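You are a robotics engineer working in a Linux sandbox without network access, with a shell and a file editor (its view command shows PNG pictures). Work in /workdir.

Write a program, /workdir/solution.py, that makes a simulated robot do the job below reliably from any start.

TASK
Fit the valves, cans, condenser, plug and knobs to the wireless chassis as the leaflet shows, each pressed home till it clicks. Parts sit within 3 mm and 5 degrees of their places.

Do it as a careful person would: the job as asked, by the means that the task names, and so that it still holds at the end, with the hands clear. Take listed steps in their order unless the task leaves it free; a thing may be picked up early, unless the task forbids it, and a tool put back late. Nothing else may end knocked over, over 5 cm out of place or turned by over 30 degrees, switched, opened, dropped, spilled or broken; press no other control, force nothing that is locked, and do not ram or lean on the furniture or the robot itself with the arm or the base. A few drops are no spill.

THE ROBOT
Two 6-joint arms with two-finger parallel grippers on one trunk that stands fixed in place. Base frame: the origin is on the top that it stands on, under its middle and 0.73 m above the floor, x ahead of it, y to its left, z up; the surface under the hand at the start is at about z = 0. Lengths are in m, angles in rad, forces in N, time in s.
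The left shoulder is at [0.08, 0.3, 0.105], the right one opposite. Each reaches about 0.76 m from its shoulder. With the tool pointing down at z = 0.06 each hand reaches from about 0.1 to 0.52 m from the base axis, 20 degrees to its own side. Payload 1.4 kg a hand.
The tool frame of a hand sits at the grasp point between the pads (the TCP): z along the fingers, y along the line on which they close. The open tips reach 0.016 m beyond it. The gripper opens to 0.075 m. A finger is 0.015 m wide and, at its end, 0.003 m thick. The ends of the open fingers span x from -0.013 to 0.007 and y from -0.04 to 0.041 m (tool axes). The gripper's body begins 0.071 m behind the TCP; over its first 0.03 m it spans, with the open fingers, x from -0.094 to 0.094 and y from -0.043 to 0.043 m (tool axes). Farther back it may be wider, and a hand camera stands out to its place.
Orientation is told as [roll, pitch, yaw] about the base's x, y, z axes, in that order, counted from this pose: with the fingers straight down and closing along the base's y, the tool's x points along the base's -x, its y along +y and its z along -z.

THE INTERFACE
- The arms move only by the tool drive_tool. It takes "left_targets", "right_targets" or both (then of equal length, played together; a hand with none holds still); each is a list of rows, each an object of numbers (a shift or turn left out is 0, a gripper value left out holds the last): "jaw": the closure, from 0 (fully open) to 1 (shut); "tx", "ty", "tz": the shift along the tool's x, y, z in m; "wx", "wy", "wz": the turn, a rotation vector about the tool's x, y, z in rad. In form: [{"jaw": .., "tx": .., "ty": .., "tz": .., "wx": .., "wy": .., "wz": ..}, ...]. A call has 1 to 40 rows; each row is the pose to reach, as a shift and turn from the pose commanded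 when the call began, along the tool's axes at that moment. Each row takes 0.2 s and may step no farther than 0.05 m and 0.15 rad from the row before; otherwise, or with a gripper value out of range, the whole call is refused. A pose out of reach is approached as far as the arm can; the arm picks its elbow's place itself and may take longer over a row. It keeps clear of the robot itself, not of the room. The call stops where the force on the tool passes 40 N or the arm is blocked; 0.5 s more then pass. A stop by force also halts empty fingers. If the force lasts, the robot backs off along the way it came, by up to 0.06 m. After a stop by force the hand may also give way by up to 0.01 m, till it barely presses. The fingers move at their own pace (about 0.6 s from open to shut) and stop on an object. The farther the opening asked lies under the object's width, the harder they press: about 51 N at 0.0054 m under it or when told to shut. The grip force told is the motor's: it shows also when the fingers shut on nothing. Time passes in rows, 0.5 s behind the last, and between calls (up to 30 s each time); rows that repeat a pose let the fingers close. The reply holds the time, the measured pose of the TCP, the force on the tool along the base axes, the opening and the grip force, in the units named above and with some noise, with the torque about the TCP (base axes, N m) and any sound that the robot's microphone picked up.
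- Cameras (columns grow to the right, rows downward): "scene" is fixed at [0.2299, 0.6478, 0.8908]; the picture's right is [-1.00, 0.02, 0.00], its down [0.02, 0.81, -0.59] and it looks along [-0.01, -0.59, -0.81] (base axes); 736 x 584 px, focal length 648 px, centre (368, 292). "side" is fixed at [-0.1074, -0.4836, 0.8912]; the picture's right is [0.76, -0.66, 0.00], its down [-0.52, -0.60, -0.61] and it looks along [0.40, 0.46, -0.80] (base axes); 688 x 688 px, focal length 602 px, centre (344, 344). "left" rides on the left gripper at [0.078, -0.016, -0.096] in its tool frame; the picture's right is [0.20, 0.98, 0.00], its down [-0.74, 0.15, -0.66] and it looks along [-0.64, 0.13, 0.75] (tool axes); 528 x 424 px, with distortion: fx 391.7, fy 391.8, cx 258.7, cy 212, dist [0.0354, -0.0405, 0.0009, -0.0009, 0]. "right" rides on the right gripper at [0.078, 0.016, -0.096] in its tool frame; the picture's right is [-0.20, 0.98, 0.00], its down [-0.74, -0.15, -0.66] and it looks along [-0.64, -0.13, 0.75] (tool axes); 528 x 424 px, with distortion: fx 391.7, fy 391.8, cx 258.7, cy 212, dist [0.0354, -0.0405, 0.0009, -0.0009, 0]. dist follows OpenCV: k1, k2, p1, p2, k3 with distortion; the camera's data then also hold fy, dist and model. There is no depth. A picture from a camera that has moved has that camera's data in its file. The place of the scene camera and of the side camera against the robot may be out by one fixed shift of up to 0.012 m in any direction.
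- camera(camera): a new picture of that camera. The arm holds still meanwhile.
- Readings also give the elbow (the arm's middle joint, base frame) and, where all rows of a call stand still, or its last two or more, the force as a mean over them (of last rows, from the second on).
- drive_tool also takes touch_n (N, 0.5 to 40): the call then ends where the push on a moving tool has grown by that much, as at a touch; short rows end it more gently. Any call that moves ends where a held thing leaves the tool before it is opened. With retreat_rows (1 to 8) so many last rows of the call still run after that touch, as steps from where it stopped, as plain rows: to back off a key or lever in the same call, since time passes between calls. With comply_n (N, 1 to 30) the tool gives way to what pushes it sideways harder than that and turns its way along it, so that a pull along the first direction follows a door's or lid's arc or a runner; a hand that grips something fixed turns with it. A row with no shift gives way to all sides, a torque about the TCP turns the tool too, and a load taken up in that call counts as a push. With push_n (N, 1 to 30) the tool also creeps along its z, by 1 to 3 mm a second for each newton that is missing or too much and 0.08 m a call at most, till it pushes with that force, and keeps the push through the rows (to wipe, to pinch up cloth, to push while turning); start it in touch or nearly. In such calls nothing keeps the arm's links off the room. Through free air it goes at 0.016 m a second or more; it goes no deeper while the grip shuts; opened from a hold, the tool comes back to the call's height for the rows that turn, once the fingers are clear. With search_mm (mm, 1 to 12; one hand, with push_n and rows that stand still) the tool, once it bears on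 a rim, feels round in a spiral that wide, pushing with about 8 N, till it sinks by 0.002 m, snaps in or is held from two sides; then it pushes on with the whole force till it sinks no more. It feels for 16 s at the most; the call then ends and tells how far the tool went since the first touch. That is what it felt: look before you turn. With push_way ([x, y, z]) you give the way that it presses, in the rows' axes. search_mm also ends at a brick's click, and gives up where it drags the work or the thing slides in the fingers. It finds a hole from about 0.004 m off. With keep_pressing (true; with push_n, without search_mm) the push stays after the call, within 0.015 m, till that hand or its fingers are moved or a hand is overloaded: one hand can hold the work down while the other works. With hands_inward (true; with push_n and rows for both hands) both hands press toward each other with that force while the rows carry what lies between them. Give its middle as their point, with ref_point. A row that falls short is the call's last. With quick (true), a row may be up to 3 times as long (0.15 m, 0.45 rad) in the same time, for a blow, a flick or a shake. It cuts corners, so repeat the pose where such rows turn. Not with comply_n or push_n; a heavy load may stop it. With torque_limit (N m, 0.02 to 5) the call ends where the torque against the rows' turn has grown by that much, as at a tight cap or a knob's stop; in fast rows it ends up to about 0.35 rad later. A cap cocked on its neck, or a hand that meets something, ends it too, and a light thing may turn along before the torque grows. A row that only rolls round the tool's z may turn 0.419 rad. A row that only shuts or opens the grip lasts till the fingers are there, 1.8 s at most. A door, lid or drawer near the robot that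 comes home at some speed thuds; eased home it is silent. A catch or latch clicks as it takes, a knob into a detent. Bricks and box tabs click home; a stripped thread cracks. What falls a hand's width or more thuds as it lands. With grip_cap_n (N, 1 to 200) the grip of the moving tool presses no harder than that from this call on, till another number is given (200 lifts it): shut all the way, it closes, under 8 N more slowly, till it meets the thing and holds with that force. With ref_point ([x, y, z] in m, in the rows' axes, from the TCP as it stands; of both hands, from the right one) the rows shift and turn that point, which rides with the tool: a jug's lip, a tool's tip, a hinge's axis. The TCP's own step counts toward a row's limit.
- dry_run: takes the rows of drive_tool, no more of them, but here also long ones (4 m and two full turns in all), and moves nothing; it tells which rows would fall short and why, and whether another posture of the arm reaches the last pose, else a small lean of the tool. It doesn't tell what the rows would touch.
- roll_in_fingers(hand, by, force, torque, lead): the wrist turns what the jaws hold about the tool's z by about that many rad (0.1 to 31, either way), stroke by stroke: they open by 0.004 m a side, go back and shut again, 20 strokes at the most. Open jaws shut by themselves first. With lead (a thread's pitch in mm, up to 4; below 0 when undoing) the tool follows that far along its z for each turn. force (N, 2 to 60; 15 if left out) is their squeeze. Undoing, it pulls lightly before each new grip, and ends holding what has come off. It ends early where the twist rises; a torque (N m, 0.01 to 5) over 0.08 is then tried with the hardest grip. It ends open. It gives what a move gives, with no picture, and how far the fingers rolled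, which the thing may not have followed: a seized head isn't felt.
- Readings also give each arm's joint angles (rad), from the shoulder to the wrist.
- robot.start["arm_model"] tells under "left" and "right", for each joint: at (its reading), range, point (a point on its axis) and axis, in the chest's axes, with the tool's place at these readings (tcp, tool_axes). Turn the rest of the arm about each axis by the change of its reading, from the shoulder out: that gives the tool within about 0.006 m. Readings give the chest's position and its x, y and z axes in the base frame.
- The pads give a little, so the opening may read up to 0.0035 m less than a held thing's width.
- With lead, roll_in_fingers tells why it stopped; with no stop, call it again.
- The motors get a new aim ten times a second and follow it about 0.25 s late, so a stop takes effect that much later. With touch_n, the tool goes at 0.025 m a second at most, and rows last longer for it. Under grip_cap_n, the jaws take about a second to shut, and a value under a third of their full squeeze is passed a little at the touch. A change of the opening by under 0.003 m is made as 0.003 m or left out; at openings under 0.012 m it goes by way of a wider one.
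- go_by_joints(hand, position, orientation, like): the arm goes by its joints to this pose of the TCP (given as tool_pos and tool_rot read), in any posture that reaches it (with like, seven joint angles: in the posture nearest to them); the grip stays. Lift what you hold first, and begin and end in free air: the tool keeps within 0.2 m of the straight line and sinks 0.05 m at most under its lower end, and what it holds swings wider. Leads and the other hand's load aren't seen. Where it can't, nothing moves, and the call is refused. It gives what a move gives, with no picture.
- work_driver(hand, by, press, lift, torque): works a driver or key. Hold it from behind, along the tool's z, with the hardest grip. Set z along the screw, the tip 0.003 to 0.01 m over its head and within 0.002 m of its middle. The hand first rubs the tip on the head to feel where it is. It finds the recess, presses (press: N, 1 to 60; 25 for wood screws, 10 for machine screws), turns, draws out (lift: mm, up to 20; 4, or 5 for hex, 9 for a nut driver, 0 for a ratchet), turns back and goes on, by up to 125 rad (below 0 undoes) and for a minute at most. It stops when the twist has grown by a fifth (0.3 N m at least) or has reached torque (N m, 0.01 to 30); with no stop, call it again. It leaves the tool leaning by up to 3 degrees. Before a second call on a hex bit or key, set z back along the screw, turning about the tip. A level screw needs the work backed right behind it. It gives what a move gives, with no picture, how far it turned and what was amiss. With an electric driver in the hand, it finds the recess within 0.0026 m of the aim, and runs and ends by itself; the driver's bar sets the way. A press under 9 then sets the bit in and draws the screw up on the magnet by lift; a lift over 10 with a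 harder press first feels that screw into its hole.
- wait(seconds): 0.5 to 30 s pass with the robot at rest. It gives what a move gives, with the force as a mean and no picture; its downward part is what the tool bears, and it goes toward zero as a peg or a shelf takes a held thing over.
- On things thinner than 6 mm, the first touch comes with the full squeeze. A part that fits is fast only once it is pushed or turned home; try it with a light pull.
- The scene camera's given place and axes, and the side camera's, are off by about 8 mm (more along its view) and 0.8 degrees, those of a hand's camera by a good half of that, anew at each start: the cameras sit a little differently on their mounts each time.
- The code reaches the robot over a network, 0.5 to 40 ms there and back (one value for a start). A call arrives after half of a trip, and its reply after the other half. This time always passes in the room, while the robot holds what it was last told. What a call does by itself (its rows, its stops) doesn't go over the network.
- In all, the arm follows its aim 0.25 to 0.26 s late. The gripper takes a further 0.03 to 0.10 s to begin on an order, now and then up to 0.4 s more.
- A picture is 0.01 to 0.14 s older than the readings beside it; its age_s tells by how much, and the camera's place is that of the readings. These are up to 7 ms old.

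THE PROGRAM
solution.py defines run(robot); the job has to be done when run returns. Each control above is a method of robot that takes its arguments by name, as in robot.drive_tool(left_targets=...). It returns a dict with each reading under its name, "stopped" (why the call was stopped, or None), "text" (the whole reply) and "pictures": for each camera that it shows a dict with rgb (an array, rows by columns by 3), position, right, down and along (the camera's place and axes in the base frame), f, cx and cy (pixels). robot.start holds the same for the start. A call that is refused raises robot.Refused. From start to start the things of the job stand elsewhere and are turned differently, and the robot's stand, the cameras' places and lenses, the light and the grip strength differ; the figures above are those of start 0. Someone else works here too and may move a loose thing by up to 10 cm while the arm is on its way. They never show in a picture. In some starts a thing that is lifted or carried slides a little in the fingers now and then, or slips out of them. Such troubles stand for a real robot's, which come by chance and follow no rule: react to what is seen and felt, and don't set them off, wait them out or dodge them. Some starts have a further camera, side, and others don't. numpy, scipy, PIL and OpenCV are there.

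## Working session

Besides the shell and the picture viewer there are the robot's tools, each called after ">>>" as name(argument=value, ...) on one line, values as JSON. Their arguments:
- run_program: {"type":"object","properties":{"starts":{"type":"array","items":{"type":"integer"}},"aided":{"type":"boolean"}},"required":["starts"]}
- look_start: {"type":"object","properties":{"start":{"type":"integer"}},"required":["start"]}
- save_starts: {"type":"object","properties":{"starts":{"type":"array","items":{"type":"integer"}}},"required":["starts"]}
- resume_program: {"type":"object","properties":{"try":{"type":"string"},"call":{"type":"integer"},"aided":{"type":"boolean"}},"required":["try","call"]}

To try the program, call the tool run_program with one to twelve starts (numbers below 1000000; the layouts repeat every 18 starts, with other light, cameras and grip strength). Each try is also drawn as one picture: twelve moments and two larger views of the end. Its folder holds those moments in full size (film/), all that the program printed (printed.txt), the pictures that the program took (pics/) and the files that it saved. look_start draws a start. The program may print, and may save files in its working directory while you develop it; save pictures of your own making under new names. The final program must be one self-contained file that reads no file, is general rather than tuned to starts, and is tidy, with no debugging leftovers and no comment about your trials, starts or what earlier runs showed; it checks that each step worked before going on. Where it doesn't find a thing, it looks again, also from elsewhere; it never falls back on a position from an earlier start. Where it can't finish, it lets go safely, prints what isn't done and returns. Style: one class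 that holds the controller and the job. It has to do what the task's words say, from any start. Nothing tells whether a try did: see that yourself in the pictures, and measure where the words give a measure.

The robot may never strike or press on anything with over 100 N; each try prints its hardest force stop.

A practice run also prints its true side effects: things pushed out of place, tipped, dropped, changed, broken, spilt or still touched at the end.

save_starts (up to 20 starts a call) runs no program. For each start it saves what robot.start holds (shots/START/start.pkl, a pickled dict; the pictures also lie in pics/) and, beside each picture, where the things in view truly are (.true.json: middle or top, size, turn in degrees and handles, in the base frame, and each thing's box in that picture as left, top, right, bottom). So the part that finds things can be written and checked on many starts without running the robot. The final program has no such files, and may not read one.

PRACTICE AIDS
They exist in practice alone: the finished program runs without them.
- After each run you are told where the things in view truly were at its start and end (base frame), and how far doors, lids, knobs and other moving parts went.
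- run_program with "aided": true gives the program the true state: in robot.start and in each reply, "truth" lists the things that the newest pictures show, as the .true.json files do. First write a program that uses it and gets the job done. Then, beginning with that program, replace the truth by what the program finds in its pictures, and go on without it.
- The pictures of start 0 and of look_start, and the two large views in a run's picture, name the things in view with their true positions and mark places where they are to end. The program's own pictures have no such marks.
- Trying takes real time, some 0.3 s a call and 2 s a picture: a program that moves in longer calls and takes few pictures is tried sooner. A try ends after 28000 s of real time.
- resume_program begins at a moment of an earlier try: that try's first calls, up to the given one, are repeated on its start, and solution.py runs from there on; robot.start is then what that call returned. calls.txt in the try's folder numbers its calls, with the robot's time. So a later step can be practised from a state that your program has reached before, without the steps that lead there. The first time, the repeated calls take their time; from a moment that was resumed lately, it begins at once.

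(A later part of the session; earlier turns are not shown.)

```bash
cd /workdir && cat src/c_motion.py
```

```text
class Trouble(Exception):
    """A step didn't go as planned; the job looks round and tries again."""


class Assembler:
    """Drives both arms and does the job."""

    def __init__(self, robot):
        self.robot, self.random = robot, np.random.default_rng(0)
        self.arms = {hand: Record(
            joints=None, aim=None, aim_known=False, lag=np.zeros(6), friction=np.ones(6),
            mount=inverse(tool_reading(robot.start, hand)) @ camera_pose(robot.start["pictures"][hand]),
            errors=np.zeros(18), cast_odds=[], barred=[], opening=FULL_OPENING, part=None, grip=None) for hand in SIDES}
        self.stands = {hand: Record(shape=ARM_FOOT, pose=arm_base(hand)) for hand in SIDES}
        self.pole = Record(shape=CAMERA_POLE, pose=np.eye(4))
        self.fixtures = {name: Record(name=name, shape=shape, pose=None, hand=None) for name, shape in FIXTURES.items()}
        self.parts = [Record(name=step.name, shape=SHAPES[step.name], pose=None, last_seen=None, hand=None,
                             rating=0.0, votes=0.0, tried=[], visits=0, setbacks=0, shoves=0) for step in STEPS]
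        self.chassis, self.sightings, self.clutter, self.clicks = self.fixtures["chassis"], [], None, 0
        self.chassis_doubted, self.undone = False, list(STEPS)
        self.note(robot.start)

    # ---- Where the arms are. Errors: joint offsets, the camera's mount, the arm's stand ----

    def note(self, reply):
        self.reply = reply
        heard = str(reply.get("heard"))
        self.clicks += heard.count("snap") + heard.count("click") - heard.count("pop")
        for hand, arm in self.arms.items():
            arm.opening = reply[hand + "_opening"]
            self.note_pose(hand, tool_reading(reply, hand))

    def note_pose(self, hand, reading):
        arm, joints = self.arms[hand], solve_joints(inverse(arm_base(hand)) @ reading)[0]
        if arm.joints is not None:
            moved = joints - arm.joints
            arm.lag = np.clip(arm.lag - moved * (np.abs(moved) > 0.0015), -PLAY, PLAY)
        arm.joints = joints
        if arm.part:
            arm.part.pose = self.tool(hand) @ inverse(arm.grip)

    def frames(self, hand, joints, errors=None):
        errors = self.arms[hand].errors if errors is None else errors
        base = arm_base(hand) @ from_vector(errors[12:])
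        return [base @ frame for frame in arm_frames(joints + errors[:6])]

    def tool(self, hand):
        return self.frames(hand, self.arms[hand].joints + self.arms[hand].lag)[3]

    def camera(self, hand, joints, errors=None):
        errors = self.arms[hand].errors if errors is None else errors
        return self.frames(hand, joints, errors)[3] @ self.arms[hand].mount @ from_vector(errors[6:12])

    def joints_for(self, hand, tools):
        """The joints that put the tool there, and how far they stay from their limits."""
        errors = self.arms[hand].errors
        joints, margin = solve_joints(inverse(arm_base(hand) @ from_vector(errors[12:])) @ tools)
        joints = joints - errors[:6]
        return joints, np.minimum(margin, np.minimum(joints - JOINT_LOW, JOINT_HIGH - joints).min(-1))

    # ---- Room ----

    def things(self, but=()):
        return [thing for thing in [*self.fixtures.values(), *self.parts]
                if thing.pose is not None and not thing.hand and not any(thing is other for other in but)]

    def gap_to_things(self, balls, things):
        """The least gap between each set of balls and the table or any of the things."""
        centres, radii = balls[..., :3].reshape(-1, 3), balls[..., 3].ravel()
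        gaps = np.minimum(centres[:, 2] - radii, FAR)
        for thing in things:
            tall = place(thing.pose, thing.shape.bounds.centre + thing.shape.bounds.half * CORNERS)
            low, high = tall.min(0) - FAR - 0.04, tall.max(0) + FAR + 0.04
            near = np.flatnonzero((centres[:, 2] < high[2]) & (centres[:, 1] > low[1]) & (centres[:, 1] < high[1]))
            local = place(inverse(thing.pose), centres[near])
            close = gap_to(thing.shape.bounds, local) - radii[near] < gaps[near]
            near, local = near[close], local[close]
            for each in thing.shape.pieces if len(near) else ():
                gaps[near] = np.minimum(gaps[near], gap_to(each, local) - radii[near])
        return gaps.reshape(balls.shape[:-1]).min(-1)

    def hand_balls(self, hand, opening=None):
        """The gripper in the tool's frame; as it is now, with what it holds, if no opening is given."""
        arm = self.arms[hand]
        balls = [finger_balls(arm.opening if opening is None else opening), palm_balls(hand)]
        if opening is None and arm.part:
            balls.append(place_balls(inverse(arm.grip), part_balls(arm.part.shape)))
        return np.vstack(balls)

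    def arm_balls(self, hand, joints, hand_balls):
        return [place_balls(frame, balls) for frame, balls in zip(self.frames(hand, joints), LINK_BALLS + [hand_balls])]

    def own_room(self, hand, joints):
        """The gap between the gripper and the robot's body, less what the robot keeps free, or to a posture that it shuns."""
        upper, *_, gripper = self.arm_balls(hand, joints, self.hand_balls(hand, 0.06))
        gaps = [(gap_to(each, place(inverse(body.pose), gripper[..., :3])) - gripper[..., 3]).min(-1)
                for body in (self.stands[hand], self.pole) for each in body.shape.pieces]
        gaps += [norm((joints - barred) * JOINT_REACH) for barred in self.arms[hand].barred]
        return np.min([gap_between(gripper, upper[..., :4, :]), *gaps], 0) - 0.005

    def room(self, hand, joints, hand_balls, things, other_joints=None):
        """The least gap that the arm leaves to the things, to itself and to the other arm, for each posture."""
        upper, fore, wrist, gripper = self.arm_balls(hand, joints, hand_balls)
        moving = np.concatenate([upper[..., 4:, :], fore, wrist, gripper], -2)
        gap = self.gap_to_things(moving, things + [self.pole, self.stands[OTHER[hand]]])
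        gap = np.min([gap, self.gap_to_things(gripper, [self.stands[hand]]), self.own_room(hand, joints)], 0)
        if other_joints is not None:
            other = np.vstack(self.arm_balls(OTHER[hand], other_joints, self.hand_balls(OTHER[hand])))
            middle = moving[..., :3].mean(-2)
            other = other[cdist(other[:, :3], middle.reshape(-1, 3)).min(1) < 0.45]
            if len(other):
                gap = np.minimum(gap, gap_between(moving, other) - 0.008)
        return gap

    def free_room(self, hand, joints):
        """Two gaps for the arm as it is now: to all that is known, and to where things may be."""
        gripper = self.hand_balls(hand)
        balls = np.concatenate(self.arm_balls(hand, joints, gripper)[1:], -2)
        gap = self.room(hand, joints, gripper, self.things(), self.arms[OTHER[hand]].joints)
        return np.stack([gap, np.minimum(self.gap_to_clutter(balls), self.gap_to_unseen(balls))], -1)

    def gap_to_unseen(self, balls):
        """The least gap between each set of balls and where the leaflet or a loose part may be, found or moved."""
        x, _, z, radius = np.moveaxis(balls, -1, 0)
        gaps = 0.87 * (0.44 - x) + 0.5 * z if self.fixtures["leaflet"].pose is None else 1 + 0 * z
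        for part in self.parts:
            if part.pose is None:
                gaps = np.minimum(gaps, z - 0.1)
            elif not part.hand:
                corners = place(part.pose, part_balls(part.shape)[:, :3])
                beside = norm(balls[..., :2] - corners[:, :2].mean(0)) - 0.14
                gaps = np.minimum(gaps, np.maximum(beside, z - corners[:, 2].max()))
        return (gaps - radius).min(-1)

    def gap_to_clutter(self, balls):
        """The least gap between each set of balls and whatever else lies on the table."""
        if self.clutter is None:
            return (balls[..., 2] - balls[..., 3]).min(-1) - 0.1
        index = np.clip(np.round((balls[..., :3] - FIRST_CELL) / CELL), 0, np.subtract(CELLS, 1)).astype(int)
        outside = np.maximum(norm(balls[..., :3] - FIRST_CELL - CELL * index) - CELL, 0)
        gaps = self.clutter[tuple(np.moveaxis(index, -1, 0))]
        return (np.where(gaps > 0, np.hypot(gaps, outside), gaps + outside) - balls[..., 3]).min(-1)

    # ---- Moves ----

    def drive(self, hand, aims, opening=None, pace=1.0):
        """Leads the motors through these aims, in rows as short as they need to be."""
        arm, rows = self.arms[hand], []
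        for start, end in zip([arm.aim, *aims], aims):
            tools = arm_frames(np.linspace(start, end, 9))[3]
            steps = to_vector(inverse(tools[:-1]) @ tools[1:])
            length = 8 * max(norm(steps[:, :3]).max() / 0.045, norm(steps[:, 3:]).max() / 0.135)
            rows += list(np.linspace(start, end, 2 + int(length / pace))[1:])
        jaw = {} if opening is None else {"jaw": float(np.clip(1 - opening / FULL_OPENING, 0, 1))}
        for first in range(0, len(rows), 20):
            chunk = np.array(rows[first:first + 20])
            steps = to_vector(inverse(arm_frames(arm.aim)[3]) @ arm_frames(chunk)[3]).tolist()
            targets = [dict(zip(("tx", "ty", "tz", "wx", "wy", "wz"), step), **jaw) for step in steps]
            self.note(self.robot.drive_tool(**{hand + "_targets": targets}))
            arm.aim = chunk[-1]
            short = re.search(r"out of reach.*?row (\d+)", self.reply["text"])
            if short:
                arm.barred.append(chunk[min(int(short[1]), len(chunk)) - 1])
            if self.reply["stopped"] or "out of reach" in self.reply["text"]:
                reason = self.reply["stopped"] or "a pose was out of reach"
                for each in (hand, OTHER[hand]):
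                    self.reset_aim(each)
                raise Trouble(reason)
            if arm.part and arm.opening < 0.004:
                raise Trouble(f"the {arm.part.name} slipped out")

    def reset_aim(self, hand):
        """Rows count from the pose last commanded, which a stop leaves unknown; this commands a known one."""
        arm = self.arms[hand]
        arm.aim, arm.aim_known = arm.joints, False
        pose = arm_base(hand) @ arm_frames(arm.aim)[3]
        try:
            self.note(self.robot.go_by_joints(
                hand=hand, position=pose[:3, 3].tolist(), like=self.reply[hand + "_joint angles"],
                orientation=Rotation.from_matrix(pose[:3, :3] @ DOWN[:3, :3]).as_euler("xyz").tolist()))
            arm.aim_known = not self.reply["stopped"]
        except self.robot.Refused:
            pass

    def route(self, hand, goal, widening=(0.1, 0.15)):
        """Postures that lead to the goal through free air, or None. From tight ends the gaps must widen at that rate."""
        start = self.arms[hand].joints
        tight = self.free_room(hand, np.array([start, goal]))
        nodes, checked = np.array([start, goal]), {}
        for scatter in (0, 0.25, 0.5, 0.8):
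            if scatter:
                ends = np.array([start, goal, (start + goal) / 2, rest_posture(hand)])
                extra = np.repeat(ends, 40, 0) + self.random.normal(0, scatter, (160, 6)) * (0.6, 0.6, 0.6, 1, 1, 1)
                rises = shift(*scatter * self.random.uniform((-0.3, -0.3, 0), 0.3, (40, 3)).T)
                extra = np.vstack([extra, solve_joints(rises @ arm_frames(np.repeat(ends[:2], 20, 0))[3])[0]])
                extra = np.clip(extra, JOINT_LOW + 0.1, JOINT_HIGH - 0.08)
                extra = extra[solve_joints(arm_frames(extra)[3])[1] > 0.05]
                nodes = np.vstack([nodes, extra[self.free_room(hand, extra).min(-1) > 1.5 * BERTH]])
            costs = cdist(nodes * JOINT_REACH, nodes * JOINT_REACH) + 0.02
            for (i, j), clear in checked.items():
                costs[i, j] *= clear
            for _ in range(120):
                before = dijkstra(costs, indices=0, return_predecessors=True)[1]
                if before[1] < 0:
                    break
                chain = [1]
                while chain[0]:
                    chain.insert(0, before[chain[0]])
                for i, j in zip(chain, chain[1:]):
                    if (i, j) not in checked:
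                        checked[i, j] = self.is_clear(hand, nodes[i], nodes[j], [start, goal], tight, widening)
                    if not checked[i, j]:
                        costs[i, j] = 0
                        break
                else:
                    return nodes[chain[1:]]
        return None

    def is_clear(self, hand, start, end, ends, tight, widening):
        """Whether a straight way keeps its berth; near ends that have less, it needs no more than they have."""
        way = np.linspace(start, end, 3 + int(np.abs(end - start) @ JOINT_REACH / 0.02))
        needed = np.minimum(tight, BERTH) - 0.002 + (np.abs(way[:, None] - ends) @ JOINT_REACH)[..., None] * widening
        return bool((self.free_room(hand, way) >= np.minimum(needed.min(1), BERTH)).all())

    def travel(self, hand, goal):
        for widening in ((0.1, 0.15), (0.04, 0.04)):
            route = self.route(hand, goal, widening)
            if route is not None:
                self.follow(hand, route)
                return
        raise Trouble(f"no free way for the {hand} arm")

    def follow(self, hand, route):
        """Goes along a route, easing into each of its postures."""
        arm, aims = self.arms[hand], []
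        for start, end in zip([arm.joints, *route], route):
            lead = self.lead(hand, end, np.clip((end - start) / 0.02, -1, 1))
            last = max(0.0, 1 - 0.03 / (np.abs(end - start) @ JOINT_REACH + 1e-9))
            aims += [start + lead, start + last * (end - start) + lead, end + lead, end + lead]
        self.drive(hand, aims, pace=0.8)
        if not arm.aim_known:
            self.reset_aim(hand)

    def way_out(self, hand, tool, ways):
        """The nearest pose in free air that lies along one of these straight ways from a pose of the tool."""
        lengths = np.arange(0, 0.125, 0.01)
        tools = shift(*np.moveaxis(unit(np.array(ways))[:, None] * lengths[:, None], -1, 0)) @ tool
        joints, margin = self.joints_for(hand, tools)
        room = self.free_room(hand, joints)
        worth = np.minimum(room, BERTH + 0.004) + 2 * np.minimum.accumulate(np.minimum(room, BERTH), 1)
        worth = worth @ (1, 0.15) - 0.01 * lengths
        worth[:, 1:][np.minimum.accumulate(margin[:, 1:], 1) < 0.03] = -np.inf
        return tools.reshape(-1, 4, 4)[worth.argmax()]

    def approach(self, hand, tool, ways):
        """Travels to free air near a pose, then comes in along one of these ways out."""
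        self.travel(hand, self.joints_for(hand, self.way_out(hand, tool, ways))[0])
        self.slide(hand, tool)

    def back_out(self, hand):
        """Draws the hand out into free air: at first upward if it holds a part, else backward."""
        back, out = -self.tool(hand)[:3, 2], unit((self.tool(hand) - arm_base(hand))[:3, 3] * (1, 1, 0))
        for ways in ([UP if self.arms[hand].part else back], [UP, UP + back, back, UP + out, 0.3 * UP + out]):
            self.slide(hand, self.way_out(hand, self.tool(hand), ways))

    def park(self, hand):
        if np.abs(self.arms[hand].joints - rest_posture(hand)).max() > 0.06:
            self.travel(hand, rest_posture(hand))

    def lead(self, hand, joints, ways):
        """How far beyond these joints the motors must aim, for each to get there moving its way."""
        loads = loads_on(joints)
        return ways * (FRICTION + LOAD_FRICTION * np.abs(loads)) * self.arms[hand].friction + 0.0004 * loads

    def force_leads(self, hand, joints, grips):
        """How far beyond these joints the motors must aim, for each newton along x, y and z at a held part's foot."""
        feet = (self.frames(hand, probed(joints))[3] @ inverse(grips)[..., None, :, :])[..., :3, 3]
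        return (feet[..., 1:, :] - feet[..., :1, :]) / 1e-5 / STIFFNESS[:, None]

    def press_lead(self, hand, force):
        """The lead that presses the held part down, and as little aside as the wrist's strength allows."""
        leads = self.force_leads(hand, self.arms[hand].joints, self.arms[hand].grip)
        excess = (-force * leads[:, 2] - np.clip(-force * leads[:, 2], -LEAD_LIMITS, LEAD_LIMITS))[3:5]
        return leads @ np.r_[np.clip(np.linalg.pinv(leads[3:5, :2]) @ -excess, -5, 5), -force]

    def steps_to(self, hand, tool):
        """Joint steps to a near pose. Each joint that moves lands a little off, so no more move than is worth it."""
        arm = self.arms[hand]
        points = self.frames(hand, probed(arm.joints))[3] @ (inverse(arm.grip) if arm.part else np.eye(4))
        slopes = (to_vector(inverse(points[0]) @ points[1:]) / 1e-5 * (1, 1, 0.5, 0.06, 0.06, 0.04)).T
        miss = slopes @ (self.joints_for(hand, tool)[0] - arm.joints - arm.lag)
        steps = JOINT_SETS * (np.linalg.pinv(slopes * JOINT_SETS[:, None]) @ miss)
        return steps[np.argmin(norm(steps @ slopes.T - miss) ** 2 + JOINT_SETS @ (SCATTER * norm(slopes.T)) ** 2)]

    def nudge(self, hand, steps=np.zeros(6), force=0.0):
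        """Moves some joints a little and eases the others, pressing the held part down with that force."""
        arm, ways = self.arms[hand], np.sign(steps)
        goal = arm.joints + np.abs(ways) * arm.lag + steps + ways * PLAY
        aim = goal + self.lead(hand, goal, ways) + (self.press_lead(hand, force) if force else 0)
        self.drive(hand, [(arm.aim + aim) / 2, aim, aim], pace=0.4)
        return ways * (goal - arm.joints)

    def settle(self, hand, tool, within=0.001, tries=4, free=True):
        """Brings the tool, or the foot of the part in it, close to a near pose. In free air it learns the friction."""
        arm = self.arms[hand]
        point = inverse(arm.grip) if arm.part else np.eye(4)
        for _ in range(tries):
            miss, steps = to_vector(inverse(tool @ point) @ self.tool(hand) @ point), self.steps_to(hand, tool)
            if not steps.any() or norm(miss[:3] * (1, 1, 0.6)) < within and norm(miss[3:]) < 18 * within:
                return
            short = self.nudge(hand, steps)
            arm.friction = np.clip(arm.friction + 8 * free * np.clip(short, -0.005, 0.005), 0.4, 2.5)

    def slide(self, hand, tool, step=0.008):
        """Moves the tool along a straight line."""
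        start = self.tool(hand)
        way = to_vector(inverse(start) @ tool)
        length = max(norm(way[:3]), 0.15 * norm(way[3:]))
        if length < 0.003:
            return
        joints, margin = self.joints_for(hand, start @ from_vector(np.linspace(0, 1, 2 + int(length / step))[:, None] * way))
        if margin[1:].min() < min(margin[0], 0) - 0.005:
            raise Trouble("a straight move leaves the arm's reach")
        rate = np.clip(np.diff(joints, axis=0) / 0.0007, -1, 1)
        lead = self.lead(hand, joints[1:], rate) + rate * PLAY
        aims = [joints[0] + lead[0], *(joints[1:] + lead), joints[-1] + lead[-1]]
        self.drive(hand, np.clip(aims, JOINT_LOW - 0.03, JOINT_HIGH + 0.03))

    def set_jaws(self, hand, opening):
        self.drive(hand, [self.arms[hand].aim] * 4, opening)
```

```bash
cd /workdir && cat src/d_scene.py
```

```text
    # ---- Looking ----

    def look(self, hand):
        picture = self.robot.camera(camera=hand)["pictures"][hand]
        self.note_pose(hand, camera_pose(picture) @ inverse(self.arms[hand].mount))
        return self.view_of(hand, picture, {name: (arm.joints + arm.lag, arm.opening) for name, arm in self.arms.items()})

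    def view_of(self, hand, picture, postures):
        """The first few pictures of a camera also tell its colour cast."""
        lens, tone = straighten(picture)
        height, width = np.array(tone.shape[:2]) // COARSE
        squares = tone[:height * COARSE, :width * COARSE].reshape(height, COARSE, width, COARSE, 3)
        shades = shade_of((squares / WHITE).mean((1, 3)))
        odds = self.arms[hand].cast_odds
        if len(odds) < 6:
            odds.append(sum(colour_odds(shade - CASTS).max(-1) for shade in shades[2:height // 2:9, 4::9].reshape(-1, 3)))
        likeness = likeness_of(shades - CASTS[sum(odds).argmax()])
        return self.locate(Record(hand=hand, lens=lens, tone=tone, light=shades[..., 2].copy(), likeness=likeness,
                                  postures=postures))

    def locate(self, view):
        """Gives a view its camera's pose and the depth of the robot in it, by the latest calibration."""
        view.camera, solids = self.camera(view.hand, view.postures[view.hand][0]), []
        for hand, (joints, opening) in view.postures.items():
            balls = self.arm_balls(hand, joints, palm_balls(hand))
            solids += solids_of(finger_pieces(opening), self.frames(hand, joints)[3])
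            solids += ball_solids(np.vstack(balls[:2] if hand == view.hand else balls))
            solids += solids_of(ARM_FOOT.pieces, self.stands[hand].pose)
        height, width = view.likeness.shape[:2]
        depth = first_hit(view.camera[:3, 3], rays_of(view, *grid(np.arange(height), np.arange(width))), solids)[0]
        view.depth = cv2.erode(np.float32(depth).reshape(height, width), np.ones((3, 3)), borderType=cv2.BORDER_REPLICATE)
        view.depth[int(0.88 * height):] = 0   # the lowest rows show the gripper's own body
        return view

    def survey(self, hand, spots, count, distances=(0.22, 0.34), lowest=0.8, hiding=()):
        """Yields views that together show the spots from several sides, none looking flatter than lowest."""
        self.park(OTHER[hand])
        arm, tries = self.arms[hand], 12000
        heading, roll = self.random.uniform(-np.pi, np.pi, (2, tries))
        aimed = shift(*spots[self.random.integers(len(spots), size=tries)].T) @ turn("z", heading)
        aimed = aimed @ turn("y", np.pi / 2 + self.random.uniform(lowest, np.pi / 2, tries)) @ turn("z", roll)
        cameras = aimed @ shift(z=-self.random.uniform(*distances, tries)) @ turn("x", -0.17)
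        joints, margin = self.joints_for(hand, cameras @ inverse(arm.mount))
        chosen = np.flatnonzero((margin > 0.08) & (np.abs(joints[:, 4]) < 1.2))[:500]
        chosen = chosen[self.free_room(hand, joints[chosen]).min(-1) > 1.25 * BERTH] if len(chosen) else chosen
        joints, local = joints[chosen], place(inverse(cameras[chosen]), spots)
        across, down = np.moveaxis(local[..., :2] / np.maximum(local[..., 2:], 0.01), -1, 0)
        shown = (np.abs(across) < 0.58) & (down > -0.46) & (down < np.where(np.abs(across) < 0.14, 0.3, -0.06))
        eyes, solids = cameras[chosen, :3, 3], solids_in(hiding)
        shown &= np.array([first_hit(spot, eyes - spot, solids)[0] > 1 for spot in spots]).T
        worth = shown * np.minimum(distances[0] / norm(local), 1)
        rays, fresh, novel = unit(spots - eyes[:, None]), np.ones(worth.shape), np.ones(len(joints))
        while count and novel.any():
            gain = (worth * fresh).sum(1) * novel * np.exp(-0.25 * np.abs(joints - arm.joints) @ JOINT_REACH)
            best = np.argmax(gain + 1e-9 * novel)
            novel *= 1 - np.exp(-(norm(joints - joints[best]) / 0.9) ** 2)
            route = self.route(hand, joints[best])
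            if route is not None:
                self.follow(hand, route)
                fresh *= 1 - worth[best] * (0.4 + 0.6 * np.exp(-(norm(rays - rays[best]) / 0.4) ** 2))
                count -= 1
                yield self.look(hand)

    # ---- Calibration on the chassis and the boards ----

    def fit_fixture(self, view, fixture, reach=0):
        """Where one view shows a fixture, seeking it that many pixels off, or None."""
        if fixture.pose is None or len(outline(view, fixture.shape, fixture.pose)[0]) < 100:
            return None
        guess = Record(shape=fixture.shape, pose=slide_onto(view, fixture, reach) if reach else fixture.pose)
        found = fit([view], guess, view.camera @ SIGHTING_POINT, np.repeat((0.01, 0.04) if reach else (0.004, 0.015), 3),
                    (5, 4, 3, 2, 1.5), (0.0004, 0.002),
                    self.things(but=[fixture]) + [part for part in self.parts if part.hand])
        return found if found.match > 0.75 and found.count > 80 else None

    def sight(self, view, fixture, reach=0):
        """Keeps where the camera was against a fixture, if the view shows it."""
        found = self.fit_fixture(view, fixture, reach)
        if found:
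            self.sightings.append(Record(hand=view.hand, name=fixture.name, joints=view.postures[view.hand][0],
                                         seen=inverse(found.pose) @ view.camera @ SIGHTING_POINT,
                                         weight=np.linalg.cholesky(found.information + 1e-3 * np.eye(6)).T))
        return found is not None

    def calibrate(self):
        """Finds the arms' errors and the fixtures' places that best explain all sightings."""
        names = list(dict.fromkeys(each.name for each in self.sightings))
        poses, groups = np.array([self.fixtures[name].pose for name in names]), []
        for index, hand in enumerate(SIDES):
            rows = [(names.index(each.name), each.joints, each.seen, each.weight) for each in self.sightings if each.hand == hand]
            groups += [(hand, slice(18 * index, 18 * index + 18), *map(np.array, zip(*rows)))] if rows else []

        def moved(values):
            x, y, heading = values[36:].reshape(-1, 3).T
            return poses @ shift(x, y) @ turn("z", heading)

        def misfits(values):
            result = [values[:36] / np.tile(ERROR_SPREAD, 2), values[36:] / 0.1]
            for hand, errors, which, joints, seen, weight in groups:
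                miss = inverse(moved(values)[which] @ seen) @ self.camera(hand, joints, values[errors]) @ SIGHTING_POINT
                result.append((weight @ to_vector(miss)[..., None]).ravel())
            return np.concatenate(result)

        start = np.r_[self.arms["left"].errors, self.arms["right"].errors, np.zeros(3 * len(names))]
        values = least_squares(misfits, start, loss="soft_l1", f_scale=2.5, x_scale=0.01, max_nfev=30).x
        self.arms["left"].errors, self.arms["right"].errors = values[:18], values[18:36]
        for name, pose in zip(names, moved(values)):
            self.fixtures[name].pose = pose

    # ---- Finding things ----

    def find_fixture(self, fixture, views, cells):
        """Seeks a fixture that stands on the table, and notes its pose if its edges fit."""
        shape, best, slope = fixture.shape, None, LEAFLET_SLOPE * (fixture.name == "leaflet")
        x, y, heading = (self.random.uniform(*bounds, 30000) for bounds in BOUNDS[fixture.name])
        poses = shift(x, y) @ turn("z", heading) @ turn("x", slope)
        for pose in search(cells, LEAFLET_FOOT if slope else shape, poses, (0.006, 0.006, 0, 0, 0, 0.04), self.random,
                           6 if slope else 3, shape.bounds.half * CORNERS, 1):
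            guess = Record(shape=shape, pose=pose)
            if len(views) == 1:
                guess.pose = slide_onto(views[0], guess, 30)
            loose = 0.03 if len(views) == 1 else 0.005
            found = fit(views, guess, origin_of(pose), (0.01, 0.01, loose / 3, loose, loose, 0.05), (8, 6, 4, 3, 2, 1.5),
                        others=self.things(but=[fixture]))
            if found.count > 300 and (best is None or found.match > best.match):
                best = found
        if best is None or best.match < (0.6 if "board" in fixture.name else 0.85):
            return False
        fixture.pose = best.pose if slope else on_table(best.pose)
        return True

    def find_fixtures(self, views):
        cells = gather(views, self.things())
        for fixture in self.fixtures.values():
            if fixture.pose is None:
                self.find_fixture(fixture, views, cells)

    def fit_part(self, views, shape, pose, others, blurs=(6, 4, 3, 2, 1.3), spread=(0.005, 0.15), most=10):
        """Fits a resting part in the nearest views that show it, and rates the fit by its edges and colours."""
        middle = pose @ shift(z=shape.length / 2)
        depths = [(middle[:3, 3] - view.camera[:3, 3]) @ view.camera[:3, 2] for view in views]
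        views = [views[k] for k in np.argsort(depths) if 0.04 < depths[k] < 0.45 and shows(views[k], middle[:3, 3])]
        if not views:
            return Record(shape=shape, pose=pose, rating=0.0, count=0)
        others = [other for other in others if gap_to(other.shape.bounds, place(inverse(other.pose), middle[:3, 3])) < 0.12]
        spread = np.repeat(spread, 3) * (1, 1, 1, 1, 1, 1e-3 if shape.round else 1)
        found = fit(views[:most], Record(shape=shape, pose=pose), middle, spread, blurs, others=others)
        colour, around = colour_match(views[:most], found, others)
        found.rating = (0.5 * found.match + 0.25 * colour + 0.3 * min(around, 0.8)) * found.count / (found.count + 10)
        found.rating -= min(20 * max(abs(self.height_over_ground(found)) - 0.003, 0), 0.15)
        return found

    def height_over_ground(self, part):
        """How far a part floats over the table, a board or the deck; below nought if it is sunk into one."""
        corners = place(part.pose, np.vstack([each.corners for each in part.shape.pieces]))
        corners = np.vstack([corners, (corners + corners[::-1]) / 2, (corners + np.roll(corners, 32, 0)) / 2])
        grounds = [each for each in self.fixtures.values() if each.name != "leaflet" and each.pose is not None]
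        return min([corners[:, 2].min()] + [gap_to(each.shape.pieces[0], place(inverse(each.pose), corners)).min()
                                            for each in grounds])

    def offers_for(self, shape, views, cells, known, count):
        """Fits of a shape at the places that have its colours, each the best of many ways to lie or stand."""
        looks = cells.colours[..., :11, [each.colour for each in shape.pieces]].sum(-1) * (cells.seen[..., :11] > 0.8)
        odds = np.float64(looks.ravel()) ** 2 + 1e-12
        spots = np.unravel_index(self.random.choice(odds.size, 30000, p=odds / odds.sum()), looks.shape)
        stances, middle = stances_of(shape), shift(z=shape.length / 2)
        poses = shift(*(FIRST_CELL + CELL * np.transpose(spots)).T) @ self.random.choice(stances, 30000)
        poses = search(cells, shape, poses, (0.004, 0.004, 0.003, 0.1, 0.1, 0.15), self.random, 6 * count, middle[None, :3, 3], 1.6)

        def best_of(guesses, most):
            rough = [self.fit_part(views, shape, guess, known, (6, 4, 2.5), (0.005, 0.25), 4) for guess in guesses]
            return [self.fit_part(views, shape, each.pose, known) for each in sorted(rough, key=lambda each: -each.rating)[:most]]

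        tried = [np.zeros(3)]
        for pose in [each.pose for each in best_of(poses, count) if each.rating > 0.6] + list(poses[:count - 2]):
            if norm(tried - (pose @ middle)[:3, 3]).min() > 0.012:
                tried.append((pose @ middle)[:3, 3])
                best = max(best_of([pose, *origin_of(pose @ middle) @ stances], 3), key=lambda each: each.rating)
                yield self.polish(views, best, known) if best.rating > 0.65 else best

    def polish(self, views, found, others, margin=0.0):
        """A fit may have caught on an edge beside the right one, so it is tried again from poses near by."""
        middle = shift(z=found.shape.length / 2)
        steps = [np.eye(4), DOWN, shift(z=0.007), shift(z=-0.007), *turn("x", [0.4, -0.4]), *turn("y", [0.4, -0.4])]
        steps = steps[:4] if found.shape.length > 0.04 else steps
        trials = [self.fit_part(views, found.shape, found.pose @ middle @ step @ inverse(middle), others, (4, 2.5, 1.7, 1.3))
                  for step in steps]
        return max([found, *trials], key=lambda each: each.rating + margin * (each is found))

    def find_parts(self, views):
        """Seeks the lost parts anywhere that the views show. The best fits are taken first, poor ones after a long search."""
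        offers = []
        for count, least in ((2, 0.85), (4, 0.85), (6, 0.76)):
            known, lost = self.things(), [part.name for part in self.parts if part.pose is None]
            if not lost:
                return
            cells = gather(views, known)
            offers += [(name, offer) for name in dict.fromkeys(lost)
                       for offer in self.offers_for(SHAPES[name], views, cells, known, count * lost.count(name))]
            for name, offer in sorted(offers, key=lambda each: -each[1].rating):
                wanted = [part for part in self.parts if part.name == name and part.pose is None]
                core = place_balls(offer.pose, np.array([(*offer.shape.bounds.centre, 0.5 * offer.shape.bounds.half.min())]))
                if wanted and offer.rating > least and self.gap_to_things(core, self.things()) > 0:
                    self.accept(wanted[0], offer, views)

    def accept(self, part, found, views):
        """Takes a fit as the part's place, set down on what it rests on."""
        part.votes *= 0 if part.pose is None else np.sign(part.pose[:3, 2] @ found.pose[:3, 2])
        height = self.height_over_ground(found)
        part.pose, part.rating = shift(z=-height * (height < 0.003)) @ found.pose, found.rating
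        self.tell_ends(part, views, part.pose)

    def lose(self, part):
        if part.hand:
            self.arms[part.hand].part = None
        part.last_seen, part.pose, part.hand = part.pose[:2, 3], None, None

    def tell_ends(self, part, views, seen):
        """Turns a can, which these views show at that pose, end for end if its dot says so. Tells whether it did."""
        if part.name == "can":
            part.votes += sum(dot_votes(view, seen, solids_in(self.things(but=[part]))) for view in views)
        if part.votes >= 0:
            return False
        part.pose, part.votes = part.pose @ shift(z=part.shape.length) @ DOWN, -part.votes
        if part.hand:
            self.arms[part.hand].grip = inverse(part.pose) @ self.tool(part.hand)
        return True

    def map_clutter(self, views):
        """Notes how far each cell is from the heaps of cells through which nothing known shows."""
        cells = gather(views, self.things())
        filled = ndimage.binary_opening((cells.seen > 0.5) & (cells.colours[..., 0] < 0.15), np.ones((3, 3, 2)))
        filled &= np.cumsum((cells.seen > 0.5) & ~filled, axis=2) < 5
        filled[..., 12:] = False
        self.clutter = CELL * (ndimage.distance_transform_edt(~filled) - ndimage.distance_transform_edt(filled))

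    # ---- Surveys ----

    def learn_arm(self, hand):
        """Calibrates an arm on the chassis, which is first sought if need be. Gives the views that it took."""
        views = []
        for view in self.survey(hand, MIDDLE_SPOTS, 10, (0.3, 0.36), 0.9):
            views.append(view)
            if self.chassis.pose is not None or self.find_fixture(self.chassis, [view], gather([view], [])):
                if self.sight(view, self.chassis, 50):
                    self.calibrate()
            if sum(each.hand == hand for each in self.sightings) == 2:
                break
        else:
            raise Trouble("the chassis wasn't found")
        for view in self.survey(hand, place(self.chassis.pose, DECK_SPOTS), 6, (0.16, 0.28), 0.55):
            views.append(view)
            if self.sight(view, self.chassis, 24):
                self.calibrate()
        return views

    def survey_table(self):
        """Finds the chassis, the boards, the leaflet, the parts and whatever else lies about."""
        views = []
        for hand in SIDES:
            views += self.learn_arm(hand)
            views += self.survey(hand, LEAFLET_SPOTS, 2, (0.35, 0.5), 0.1)
            views += self.survey(hand, TABLE_SPOTS[SIDES[hand] * TABLE_SPOTS[:, 1] > 0.1], 9)
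        for view in views:
            self.locate(view)
        self.find_fixtures(views)
        for hand in SIDES:
            if self.fixtures["leaflet"].pose is None:
                views += self.survey(hand, LEAFLET_SPOTS, 3, (0.3, 0.45), 0.3)
                self.find_fixtures(views)
        self.find_parts(views)
        self.sightings = []
        for view, fixture in itertools.product(views, self.fixtures.values()):
            if fixture.name != "leaflet":
                self.sight(view, fixture)
        self.calibrate()
        for view in views:
            self.locate(view)
        for part in self.parts:
            self.refit(views, [part])
        for hand in SIDES:
            if any(part.pose is None for part in self.parts):
                seen = gather(views, self.things()).seen[(*np.int32((TABLE_SPOTS - FIRST_CELL) / CELL).T,)]
                own = np.flatnonzero(SIDES[hand] * TABLE_SPOTS[:, 1] > 0)
                views += self.survey(hand, TABLE_SPOTS[own[np.argsort(seen[own])[:len(own) // 2]]], 5, lowest=0.7)
        self.find_parts(views)
        self.map_clutter(views)

    def refit(self, views, parts):
        """Fits parts anew, the first in any case and the others if these views are no worse. What is gone is lost."""
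        for part in parts:
            if part.pose is not None and not part.hand:
                others = self.things(but=[part])
                found = self.fit_part(views, part.shape, part.pose, others)
                if found.count > 80:
                    found = self.polish(views, found, others, 0.025)
                    if found.rating > (0.72 if part is parts[0] else part.rating - 0.02):
                        self.accept(part, found, views)
                    elif part is parts[0] or found.rating < 0.62:
                        self.lose(part)

    def inspect(self, part):
        """Looks at a part and its neighbours from close by."""
        middle = (part.pose @ shift(z=part.shape.length / 2))[:3, 3]
        spots = place(part.pose, np.outer((0, 0.5, 1), part.shape.length * UP)) + 0.004 * UP
        views = list(self.survey("left" if middle[1] > 0 else "right", spots, 3, (0.16, 0.27), 0.7, self.things(but=[part])))
        self.refit(views, [part] + [other for other in self.things(but=[part, *self.fixtures.values()])
                                    if norm(other.pose[:3, 3] - middle) < 0.12])

    def seek(self, part):
        """Looks for a lost part round its last place, then all over the table."""
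        views, last_seen, part.last_seen = [], part.last_seen, None
        for reach in (0.13, 0.26, 2) if last_seen is not None else [2]:
            spots = TABLE_SPOTS[norm(TABLE_SPOTS[:, :2] - (0 if last_seen is None else last_seen)) < reach]
            for hand, side in SIDES.items():
                own = spots[side * spots[:, 1] > 0]
                if len(own) > len(spots) / 6:
                    views += self.survey(hand, own, 3 + len(own) // 14, lowest=0.7)
            self.refit(views, [part] + self.parts)
            self.find_parts(views)
            if part.pose is not None:
                return
        raise Trouble(f"the {part.name} wasn't found")

    def find_chassis_again(self, hand):
        """Makes sure of the chassis's place, in case it has been moved."""
        for view in self.survey(hand, (place(self.chassis.pose, DECK_SPOTS) + MIDDLE_SPOTS.mean(0)) / 2, 6, (0.3, 0.36), 0.9):
            if self.fit_fixture(view, self.chassis) or self.find_fixture(self.chassis, [view], gather([view], [])):
                self.see_chassis(view)
                self.chassis_doubted = False
                return

    def see_chassis(self, view):
        """Where a view shows the chassis, which is noted if it has shifted."""
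        found = self.fit_fixture(view, self.chassis) or self.fit_fixture(view, self.chassis, 30)
        if not found:
            held = solids_in([part for part in self.parts if part.hand])
            self.chassis_doubted = len(outline(view, self.chassis.shape, self.chassis.pose, held)[0]) > 200
            if self.chassis_doubted:
                raise Trouble("the chassis isn't where it was")
            return self.chassis.pose
        if norm(place(found.pose, DECK_SPOTS) - place(self.chassis.pose, DECK_SPOTS)).mean() > 0.005:
            self.chassis.pose = on_table(found.pose)
        return found.pose

    def see_part(self, view, part, pose, pivot, spread, depth, jumps=()):
        """Where one view shows a part that is about at this pose.

        It may stray from there about the pivot's axes by the spread, but only by depth along the line of sight,
        unless it fits far better after one of the jumps. A part that is mostly hidden is taken to be there.
        """
        others, best, ray = self.things(but=[part]), Record(rating=-1), unit(pivot[:3, 3] - view.camera[:3, 3])
        if len(outline(view, part.shape, pose, solids_in(others))[0]) < max(0.45 * len(outline(view, part.shape, pose)[0]), 12):
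            return pose
        steps = np.vstack([np.zeros(6), 2 * np.diag(spread), -2 * np.diag(spread)])
        steps[:, :3] -= np.outer(steps[:, :3] @ (ray @ pivot[:3, :3]), ray @ pivot[:3, :3])
        steps = steps[np.r_[True, np.tile(np.array(spread) > np.repeat((0.0015, 0.04), 3), 2)]]
        narrow, wide = (2.5, 2, 1.7, 1.3), (7, 5, 3.5, 2.5, 1.7, 1.3)
        trials = [(np.zeros(6), narrow, 0)] + [(step, wide, 0.02) for step in steps] + [(jump, wide, 0.06) for jump in jumps]
        for step, blurs, margin in trials:
            if best.rating + margin < 0.95:
                guess = Record(shape=part.shape, pose=pivot @ from_vector(step) @ inverse(pivot) @ pose)
                found = fit([view], guess, pivot, spread, blurs, (0.0002, 0.001), others, ray / depth)
                found.rating = 0.7 * found.match + 0.3 * colour_match([view], found, others)[0]
                best = found if found.rating > best.rating + margin else best
        self.seen = best
        if best.rating < (0.55 if part.hand else 0.65):
            if not part.hand:
                self.lose(part)
            raise Trouble(f"the {part.name} isn't where it was")
        return best.pose
```

```bash
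cd /workdir && cat lab/j1.py; cat lab/dev.py | head -80; ls runs/034_start68; grep -n -i "slim" runs/034_start68/out.txt | cut -c1-250 | head -60
```

```text
def _sl(g): return (round(np.degrees(np.arctan2(-g[2, 0], -g[2, 2]))), round(1000 * g[2, 3]))
def _v(p): 
    v = to_vector(p); return '[%s mm | %s deg]' % (' '.join('%.1f' % x for x in 1000 * v[:3]), ' '.join('%.1f' % x for x in np.degrees(v[3:])))
class Job(Dev):
    depth = 0
    def say(self, *a): log('%6.1f %5.0f' % (self.reply['time_s'], time.time() - self.t0), 'c%d' % len(self.LOG), ' ' * self.depth, *a)
    def __init__(self, robot):
        self.t0 = time.time(); super().__init__(robot)
    def true_of(self, name, at):
        key = name.split()[0] if 'valve' in name or 'knob' in name else name
        c = [t for t in self.truth or [] if key in t['name'] and name.split()[-1] in t['name'] and 'board' not in t['name']]
        return min(c, key=lambda t: norm(np.subtract(t['centre'], at))) if c else None
    def look(self, hand):
        v = super().look(hand); return v
    def see_part(self, view, part, pose, pivot, spread, depth, jumps=()):
        self.seen = Record(pose=pose, rating=-1, count=0)
        try: seen = super().see_part(view, part, pose, pivot, spread, depth, jumps)
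        finally:
            b = self.seen; m = shift(z=part.shape.length / 2); t = self.true_of(part.name, (b.pose @ m)[:3, 3])
            self.VIEWS[view.index].setdefault('seen', []).append((part.name, pose, b.pose))
            self.say('see v%d %s rating %.2f n %d moved' % (view.index, part.name, b.rating, b.count), _v(inverse(pivot) @ b.pose @ inverse(pose) @ pivot), 'tilt %.1f' % np.degrees(np.arccos(b.pose[2, 2])),
                     t and ('T', np.round(1000 * ((b.pose @ m)[:3, 3] - t['centre'])).astype(int).tolist(), t.get('tilt')))
        return seen
    def see_chassis(self, view):
        p = super().see_chassis(view); self.VIEWS[view.index]['chassis'] = p
        self.say('chassis off', _v(inverse(self.chassis.pose) @ p)); return p
    def see_seat(self, hand, seat, depth):
        goal, view = super().see_seat(hand, seat, depth); self.say('part against seat', _v(inverse(goal) @ self.arms[hand].part.pose), self.true_seat(self.arms[hand].part)); return goal, view
    def settle(self, hand, tool, *a, **k):
        arm = self.arms[hand]; point = inverse(arm.grip) if arm.part else np.eye(4); self.settling = True
        n = len(self.LOG); before = _v(inverse(tool @ point) @ self.tool(hand) @ point)
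        try: super().settle(hand, tool, *a, **k)
        finally: self.settling = False
        self.say('settle', before, '->', _v(inverse(tool @ point) @ self.tool(hand) @ point), len(self.LOG) - n)
    def nudge(self, hand, steps=np.zeros(6), force=0.0):
        before = self.tool(hand); r = super().nudge(hand, steps, force); arm = self.arms[hand]
        if not getattr(self, 'settling', 0): self.say('nudge F', force, ''.join('-0+'[int(x) + 1] for x in np.sign(steps)), 'went', np.round(1000 * (self.tool(hand) - before)[:3, 3], 1), arm.part and 'z %.1f' % (1000 * arm.part.pose[2, 3]), self.reply[hand + '_force'])
        return r
    def see_seated(self, view, part, goal, height):
        r = super().see_seated(view, part, goal, height); self.say('STANCE', part.name, 'held' if part.hand else 'free', _v(r), 'tilt %.1f' % np.degrees(np.arccos(r[2, 2])), self.true_seat(part)); return r
    def let_go(self, hand, part):
        super().let_go(hand, part)
        if self.leaving:
            self.look(hand); self.say('FINAL', part.name, self.true_seat(part))
    leaving = False
    def leave(self, *a):
        self.leaving = True
        try: super().leave(*a)
        finally: self.leaving = False
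    def true_seat(self, part):
        ch = [t for t in self.robot.start.get('truth') or [] if 'chassis' in t['name']]; ch = [t for t in self.truth or [] if 'chassis' in t['name']] or ch
        t = self.true_of(part.name, (part.pose @ shift(z=part.shape.length / 2))[:3, 3])
        if not ch or not t: return ''
        at = place(inverse(shift(*ch[0]['centre'][:2]) @ turn('z', np.radians(ch[0]['yaw']))), np.array([t['centre']]))[0]
        st = min(STEPS, key=lambda s: norm(s.seat[:2, 3] - at[:2]))
        return 'TRUE', np.round(1000 * (at - st.seat[:3, 3] - (0, 0, part.shape.length / 2)), 1).tolist(), t.get('tilt'), t['foot_top_z'][0], round((t['yaw'] - ch[0]['yaw']) % 360)
    def set_jaws(self, hand, opening):
        super().set_jaws(hand, opening); self.say('jaws', hand, '%.1f -> %.1f' % (1000 * opening, 1000 * self.arms[hand].opening), self.reply[hand + '_finger_force'])
    def plan(self, part, step=None):
        P = super().plan(part, step); g = inverse(part.pose) @ P.tool
        self.say('plan', part.name, P.hand, 'put' if P.put is not None else 'pass' if P.passing else 'ASIDE', 'cost %.1f' % P.cost, _sl(g), 'w %.1f' % (1000 * P.width), P.passing and _sl(P.passing.second)); return P
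    def fit_part(self, *a, **k):
        self.fitted = super().fit_part(*a, **k); return self.fitted
    def accept(self, part, found, views):
        old = part.pose; super().accept(part, found, views); m = shift(z=part.shape.length / 2)
        self.say('accept', part.name, 'rating %.2f' % found.rating, (part.pose @ m)[:3, 3], 'tilt %.0f' % np.degrees(np.arccos(part.pose[2, 2])), 'votes %.1f' % part.votes, '' if old is None else 'moved %.1f' % (1000 * norm((part.pose @ m - old @ m)[:3, 3])))
    def lose(self, part):
        self.say('LOSE', part.name, part.hand); super().lose(part)
    def attempt(self, work, *arguments):
        def logged(*a):
            try: work(*a)
            except Exception as e:
                self.say('TROUBLE', repr(e), ' < '.join('%s:%d' % (f.name, f.lineno) for f in traceback.extract_tb(e.__traceback__)[::-1] if f.name not in ('traced', 'logged')))
                self.troubles = getattr(self, 'troubles', 0) + 1
                if self.troubles > MOST_TROUBLES: raise SystemError('enough')
                raise
        if work == self.recover:
            try: logged()
            except (Trouble, ValueError, self.robot.Refused): pass
        else: super().attempt(logged, *arguments)
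        self.save()
def _trace(name):
    def traced(self, *a, **k):
        self.say(name.upper(), *[x if isinstance(x, str) else x.name for x in a if isinstance(x, str) or hasattr(x, 'name')]); self.depth += 1
        try: return getattr(super(Job, self), name)(*a, **k)
        finally: self.depth -= 1
    setattr(Job, name, traced)
for _n in 'work_on survey_table learn_arm find_parts inspect seek pick take pass_on set_aside put_in feel_rim lower set_upright force_till_heard recover back_out find_chassis_again clear_way shove_clear move_aside'.split():
    if hasattr(Assembler, _n): _trace(_n)
MOST_TROUBLES = 16
ORDER = {}
def run(robot):
    J = Job(robot)
    import os, resource
    n = int(os.getcwd().split('start')[-1].split('_')[0])
    if n in ORDER: STEPS[:] = [STEPS[k] for k in ORDER[n]]; J.undone = list(STEPS)
    try: J.do_job()
    except SystemError: print('gave up')
    except Exception: log(traceback.format_exc()); print(traceback.format_exc()[-600:])
    finally: J.say('END', [s.name for s in J.undone], 'MB', resource.getrusage(0).ru_maxrss // 1024, {h: a.friction.round(2).tolist() for h, a in J.arms.items()}); J.save()


import builtins, pickle, time, traceback, copy
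np.set_printoptions(precision=4, suppress=True, linewidth=220)
_out = open('out.txt', 'w')
def log(*a): builtins.print(*a, file=_out, flush=True)
ALL_STEPS = list(STEPS)
class Dev(Assembler):
    def __init__(self, robot):
        self.LOG, self.VIEWS, self.truth = [], [], robot.start.get('truth')
        super().__init__(robot)
    def note(self, reply):
        super().note(reply)
        self.LOG.append(({h: (a.aim, a.joints) for h, a in self.arms.items()}, {k: v for k, v in reply.items() if k not in ('pictures', 'text', 'arm_model')}))
        if reply['stopped'] or 'out of reach' in reply['text']: log('  !!', reply['time_s'], [l for l in reply['text'].split('\n') if 'stop' in l or 'reach' in l])
        if reply.get('heard'): log('  heard', reply['time_s'], reply['heard'])
    def look(self, hand):
        robot = self.robot; got = {}
        class Spy:
            def camera(_, **kw):
                got.update(robot.camera(**kw)); return got
        self.robot = Spy()
        try: view = super().look(hand)
        finally: self.robot = robot
        self.truth = got.get('truth'); view.index = len(self.VIEWS)
        self.VIEWS.append(dict(hand=hand, postures=view.postures, picture={k: v for k, v in got['pictures'][hand].items() if k != 'rgb'}, truth=self.truth, time=self.reply['time_s'],
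                               errors={h: a.errors for h, a in self.arms.items()}, grips={h: (a.part.name, a.grip) for h, a in self.arms.items() if a.part},
                               done=[k for k, s in enumerate(ALL_STEPS) if not any(s is u for u in self.undone) and any(s is u for u in STEPS)], fixtures={k: f.pose for k, f in self.fixtures.items()}, parts=[(p.name, p.pose, p.hand) for p in self.parts]))
        return view
    def save(self):
        pickle.dump(dict(log=self.LOG, views=self.VIEWS, errors={h: a.errors for h, a in self.arms.items()}, mounts={h: a.mount for h, a in self.arms.items()},
                         fixtures={k: f.pose for k, f in self.fixtures.items()}, sightings=[vars(s) for s in self.sightings], truth=self.robot.start.get('truth'),
                         extra=getattr(self, 'extra', None)), open('log.pkl', 'wb'))
calls.txt
film
film.png
log.pkl
out.txt
pics
printed.txt
solution.py
7: 222.9   387 c66    accept slim glass valve rating 0.93 [0.4304 0.3486 0.0253] tilt 92 votes 0.0 
24: 222.9   518 c66   accept slim glass valve rating 0.93 [0.4277 0.3481 0.0253] tilt 92 votes 0.0 moved 2.8
479: 925.0  1305 c409  WORK_ON slim glass valve
480: 925.0  1305 c409   INSPECT slim glass valve
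481: 948.6  1321 c416    accept slim glass valve rating 0.93 [0.4249 0.3479 0.0254] tilt 92 votes 0.0 moved 2.7
482: 948.6  1335 c416   plan slim glass valve left pass cost 1.6 (100, 7) w 26.3 (20, 57)
483: 948.6  1335 c416   PICK slim glass valve
484: 948.6  1335 c416    TAKE left slim glass valve
486: 964.4  1343 c419     see v128 slim glass valve rating 0.95 n 148 moved [-0.3 0.6 -0.3 mm | -0.1 0.7 0.0 deg] tilt 92.5 ('T', [-4, 1, 2], 90)
489: 968.2  1346 c422     see v129 slim glass valve rating 0.95 n 158 moved [-0.9 -0.6 -0.4 mm | 0.0 -0.6 0.0 deg] tilt 92.0 ('T', [-4, 1, 3], 90)
495: 982.3  1356 c432    see v130 slim glass valve rating 0.96 n 83 moved [-0.1 0.3 -0.1 mm | -0.1 0.2 -0.5 deg] tilt 92.6 ('T', [-4, 1, 1], 90)
496: 982.3  1363 c432   plan slim glass valve left pass cost 1.5 (100, 7) w 26.5 (20, 57)
497: 982.3  1363 c432   PASS_ON slim glass valve
498: 991.5  1371 c434    see v131 slim glass valve rating 0.96 n 78 moved [-0.1 0.1 0.2 mm | 0.0 -1.6 0.2 deg] tilt 38.2 ('T', [-4, 3, -1], 38)
499: 991.5  1371 c434    TAKE right slim glass valve
501: 998.3  1378 c437     see v132 slim glass valve rating 0.96 n 140 moved [1.6 0.1 -1.4 mm | 0.3 -0.7 0.0 deg] tilt 37.5 ('T', [-3, 3, -2], 38)
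504:1001.0  1381 c439     see v133 slim glass valve rating 0.94 n 158 moved [0.1 0.1 1.2 mm | -0.2 0.6 -0.0 deg] tilt 38.1 ('T', [-3, 2, 0], 38)
511:1018.6  1399 c449    see v134 slim glass valve rating 0.95 n 173 moved [-0.3 0.9 -0.3 mm | -0.3 0.4 0.1 deg] tilt 38.0 ('T', [-4, 1, 1], 38)
512:1018.6  1399 c449   plan slim glass valve right put cost 0.0 (21, 56) w 29.6 None
513:1018.6  1399 c449   PUT_IN slim glass valve slim glass valve
514:1021.8  1402 c450    see v135 slim glass valve rating 0.97 n 172 moved [0.1 -0.0 0.2 mm | 0.1 -0.5 0.1 deg] tilt 0.3 ('T', [-4, 1, -1], 0)
519:1025.4  1407 c453    FEEL_RIM right slim glass valve
520:1025.4  1407 c453     see v136 slim glass valve rating 0.98 n 173 moved [0.2 0.1 -0.4 mm | 0.2 -0.0 0.1 deg] tilt 0.7 ('T', [-4, 1, 0], 1)
530:1037.2  1423 c463     see v137 slim glass valve rating 0.97 n 174 moved [0.1 0.0 0.0 mm | 0.0 -0.1 0.1 deg] tilt 0.5 ('T', [-7, 1, -1], 0)
534:1039.7  1427 c465    see v138 slim glass valve rating 0.98 n 175 moved [0.1 0.1 -0.3 mm | 0.1 0.1 0.1 deg] tilt 0.6 ('T', [-5, 1, -1], 1)
544:1050.9  1441 c475    SET_UPRIGHT right slim glass valve
545:1050.9  1441 c475     see v139 slim glass valve rating 0.95 n 149 moved [-0.0 -0.0 0.0 mm | 0.0 0.3 0.0 deg] tilt 0.6 ('T', [-6, 1, -1], 1)
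548:1050.9  1442 c475     see v139 slim glass valve rating 0.95 n 144 moved [0.2 -0.1 -0.2 mm | -0.0 0.2 -0.0 deg] tilt 0.6 ('T', [-6, 1, -1], 1)
549:1050.9  1442 c475     STANCE slim glass valve held [0.2 -0.1 6.8 mm | -0.6 0.0 -0.0 deg] tilt 0.6 ('TRUE', [-0.9, 1.2, 7.0], 1, 0.049, 198)
559:1058.5  1452 c481    see v140 slim glass valve rating 0.94 n 133 moved [0.2 -0.0 -0.2 mm | -0.0 0.2 -0.0 deg] tilt 0.6 ('T', [-5, 0, 0], 1)
560:1058.5  1452 c481    STANCE slim glass valve held [0.2 -0.0 -0.2 mm | -0.1 -0.5 -0.0 deg] tilt 0.5 ('TRUE', [-0.8, 0.2, -0.0], 1, 0.042, 198)
562:1060.2  1454 c482    FINAL slim glass valve ('TRUE', [-0.8, 0.2, -0.0], 1, 0.042, 198)
```

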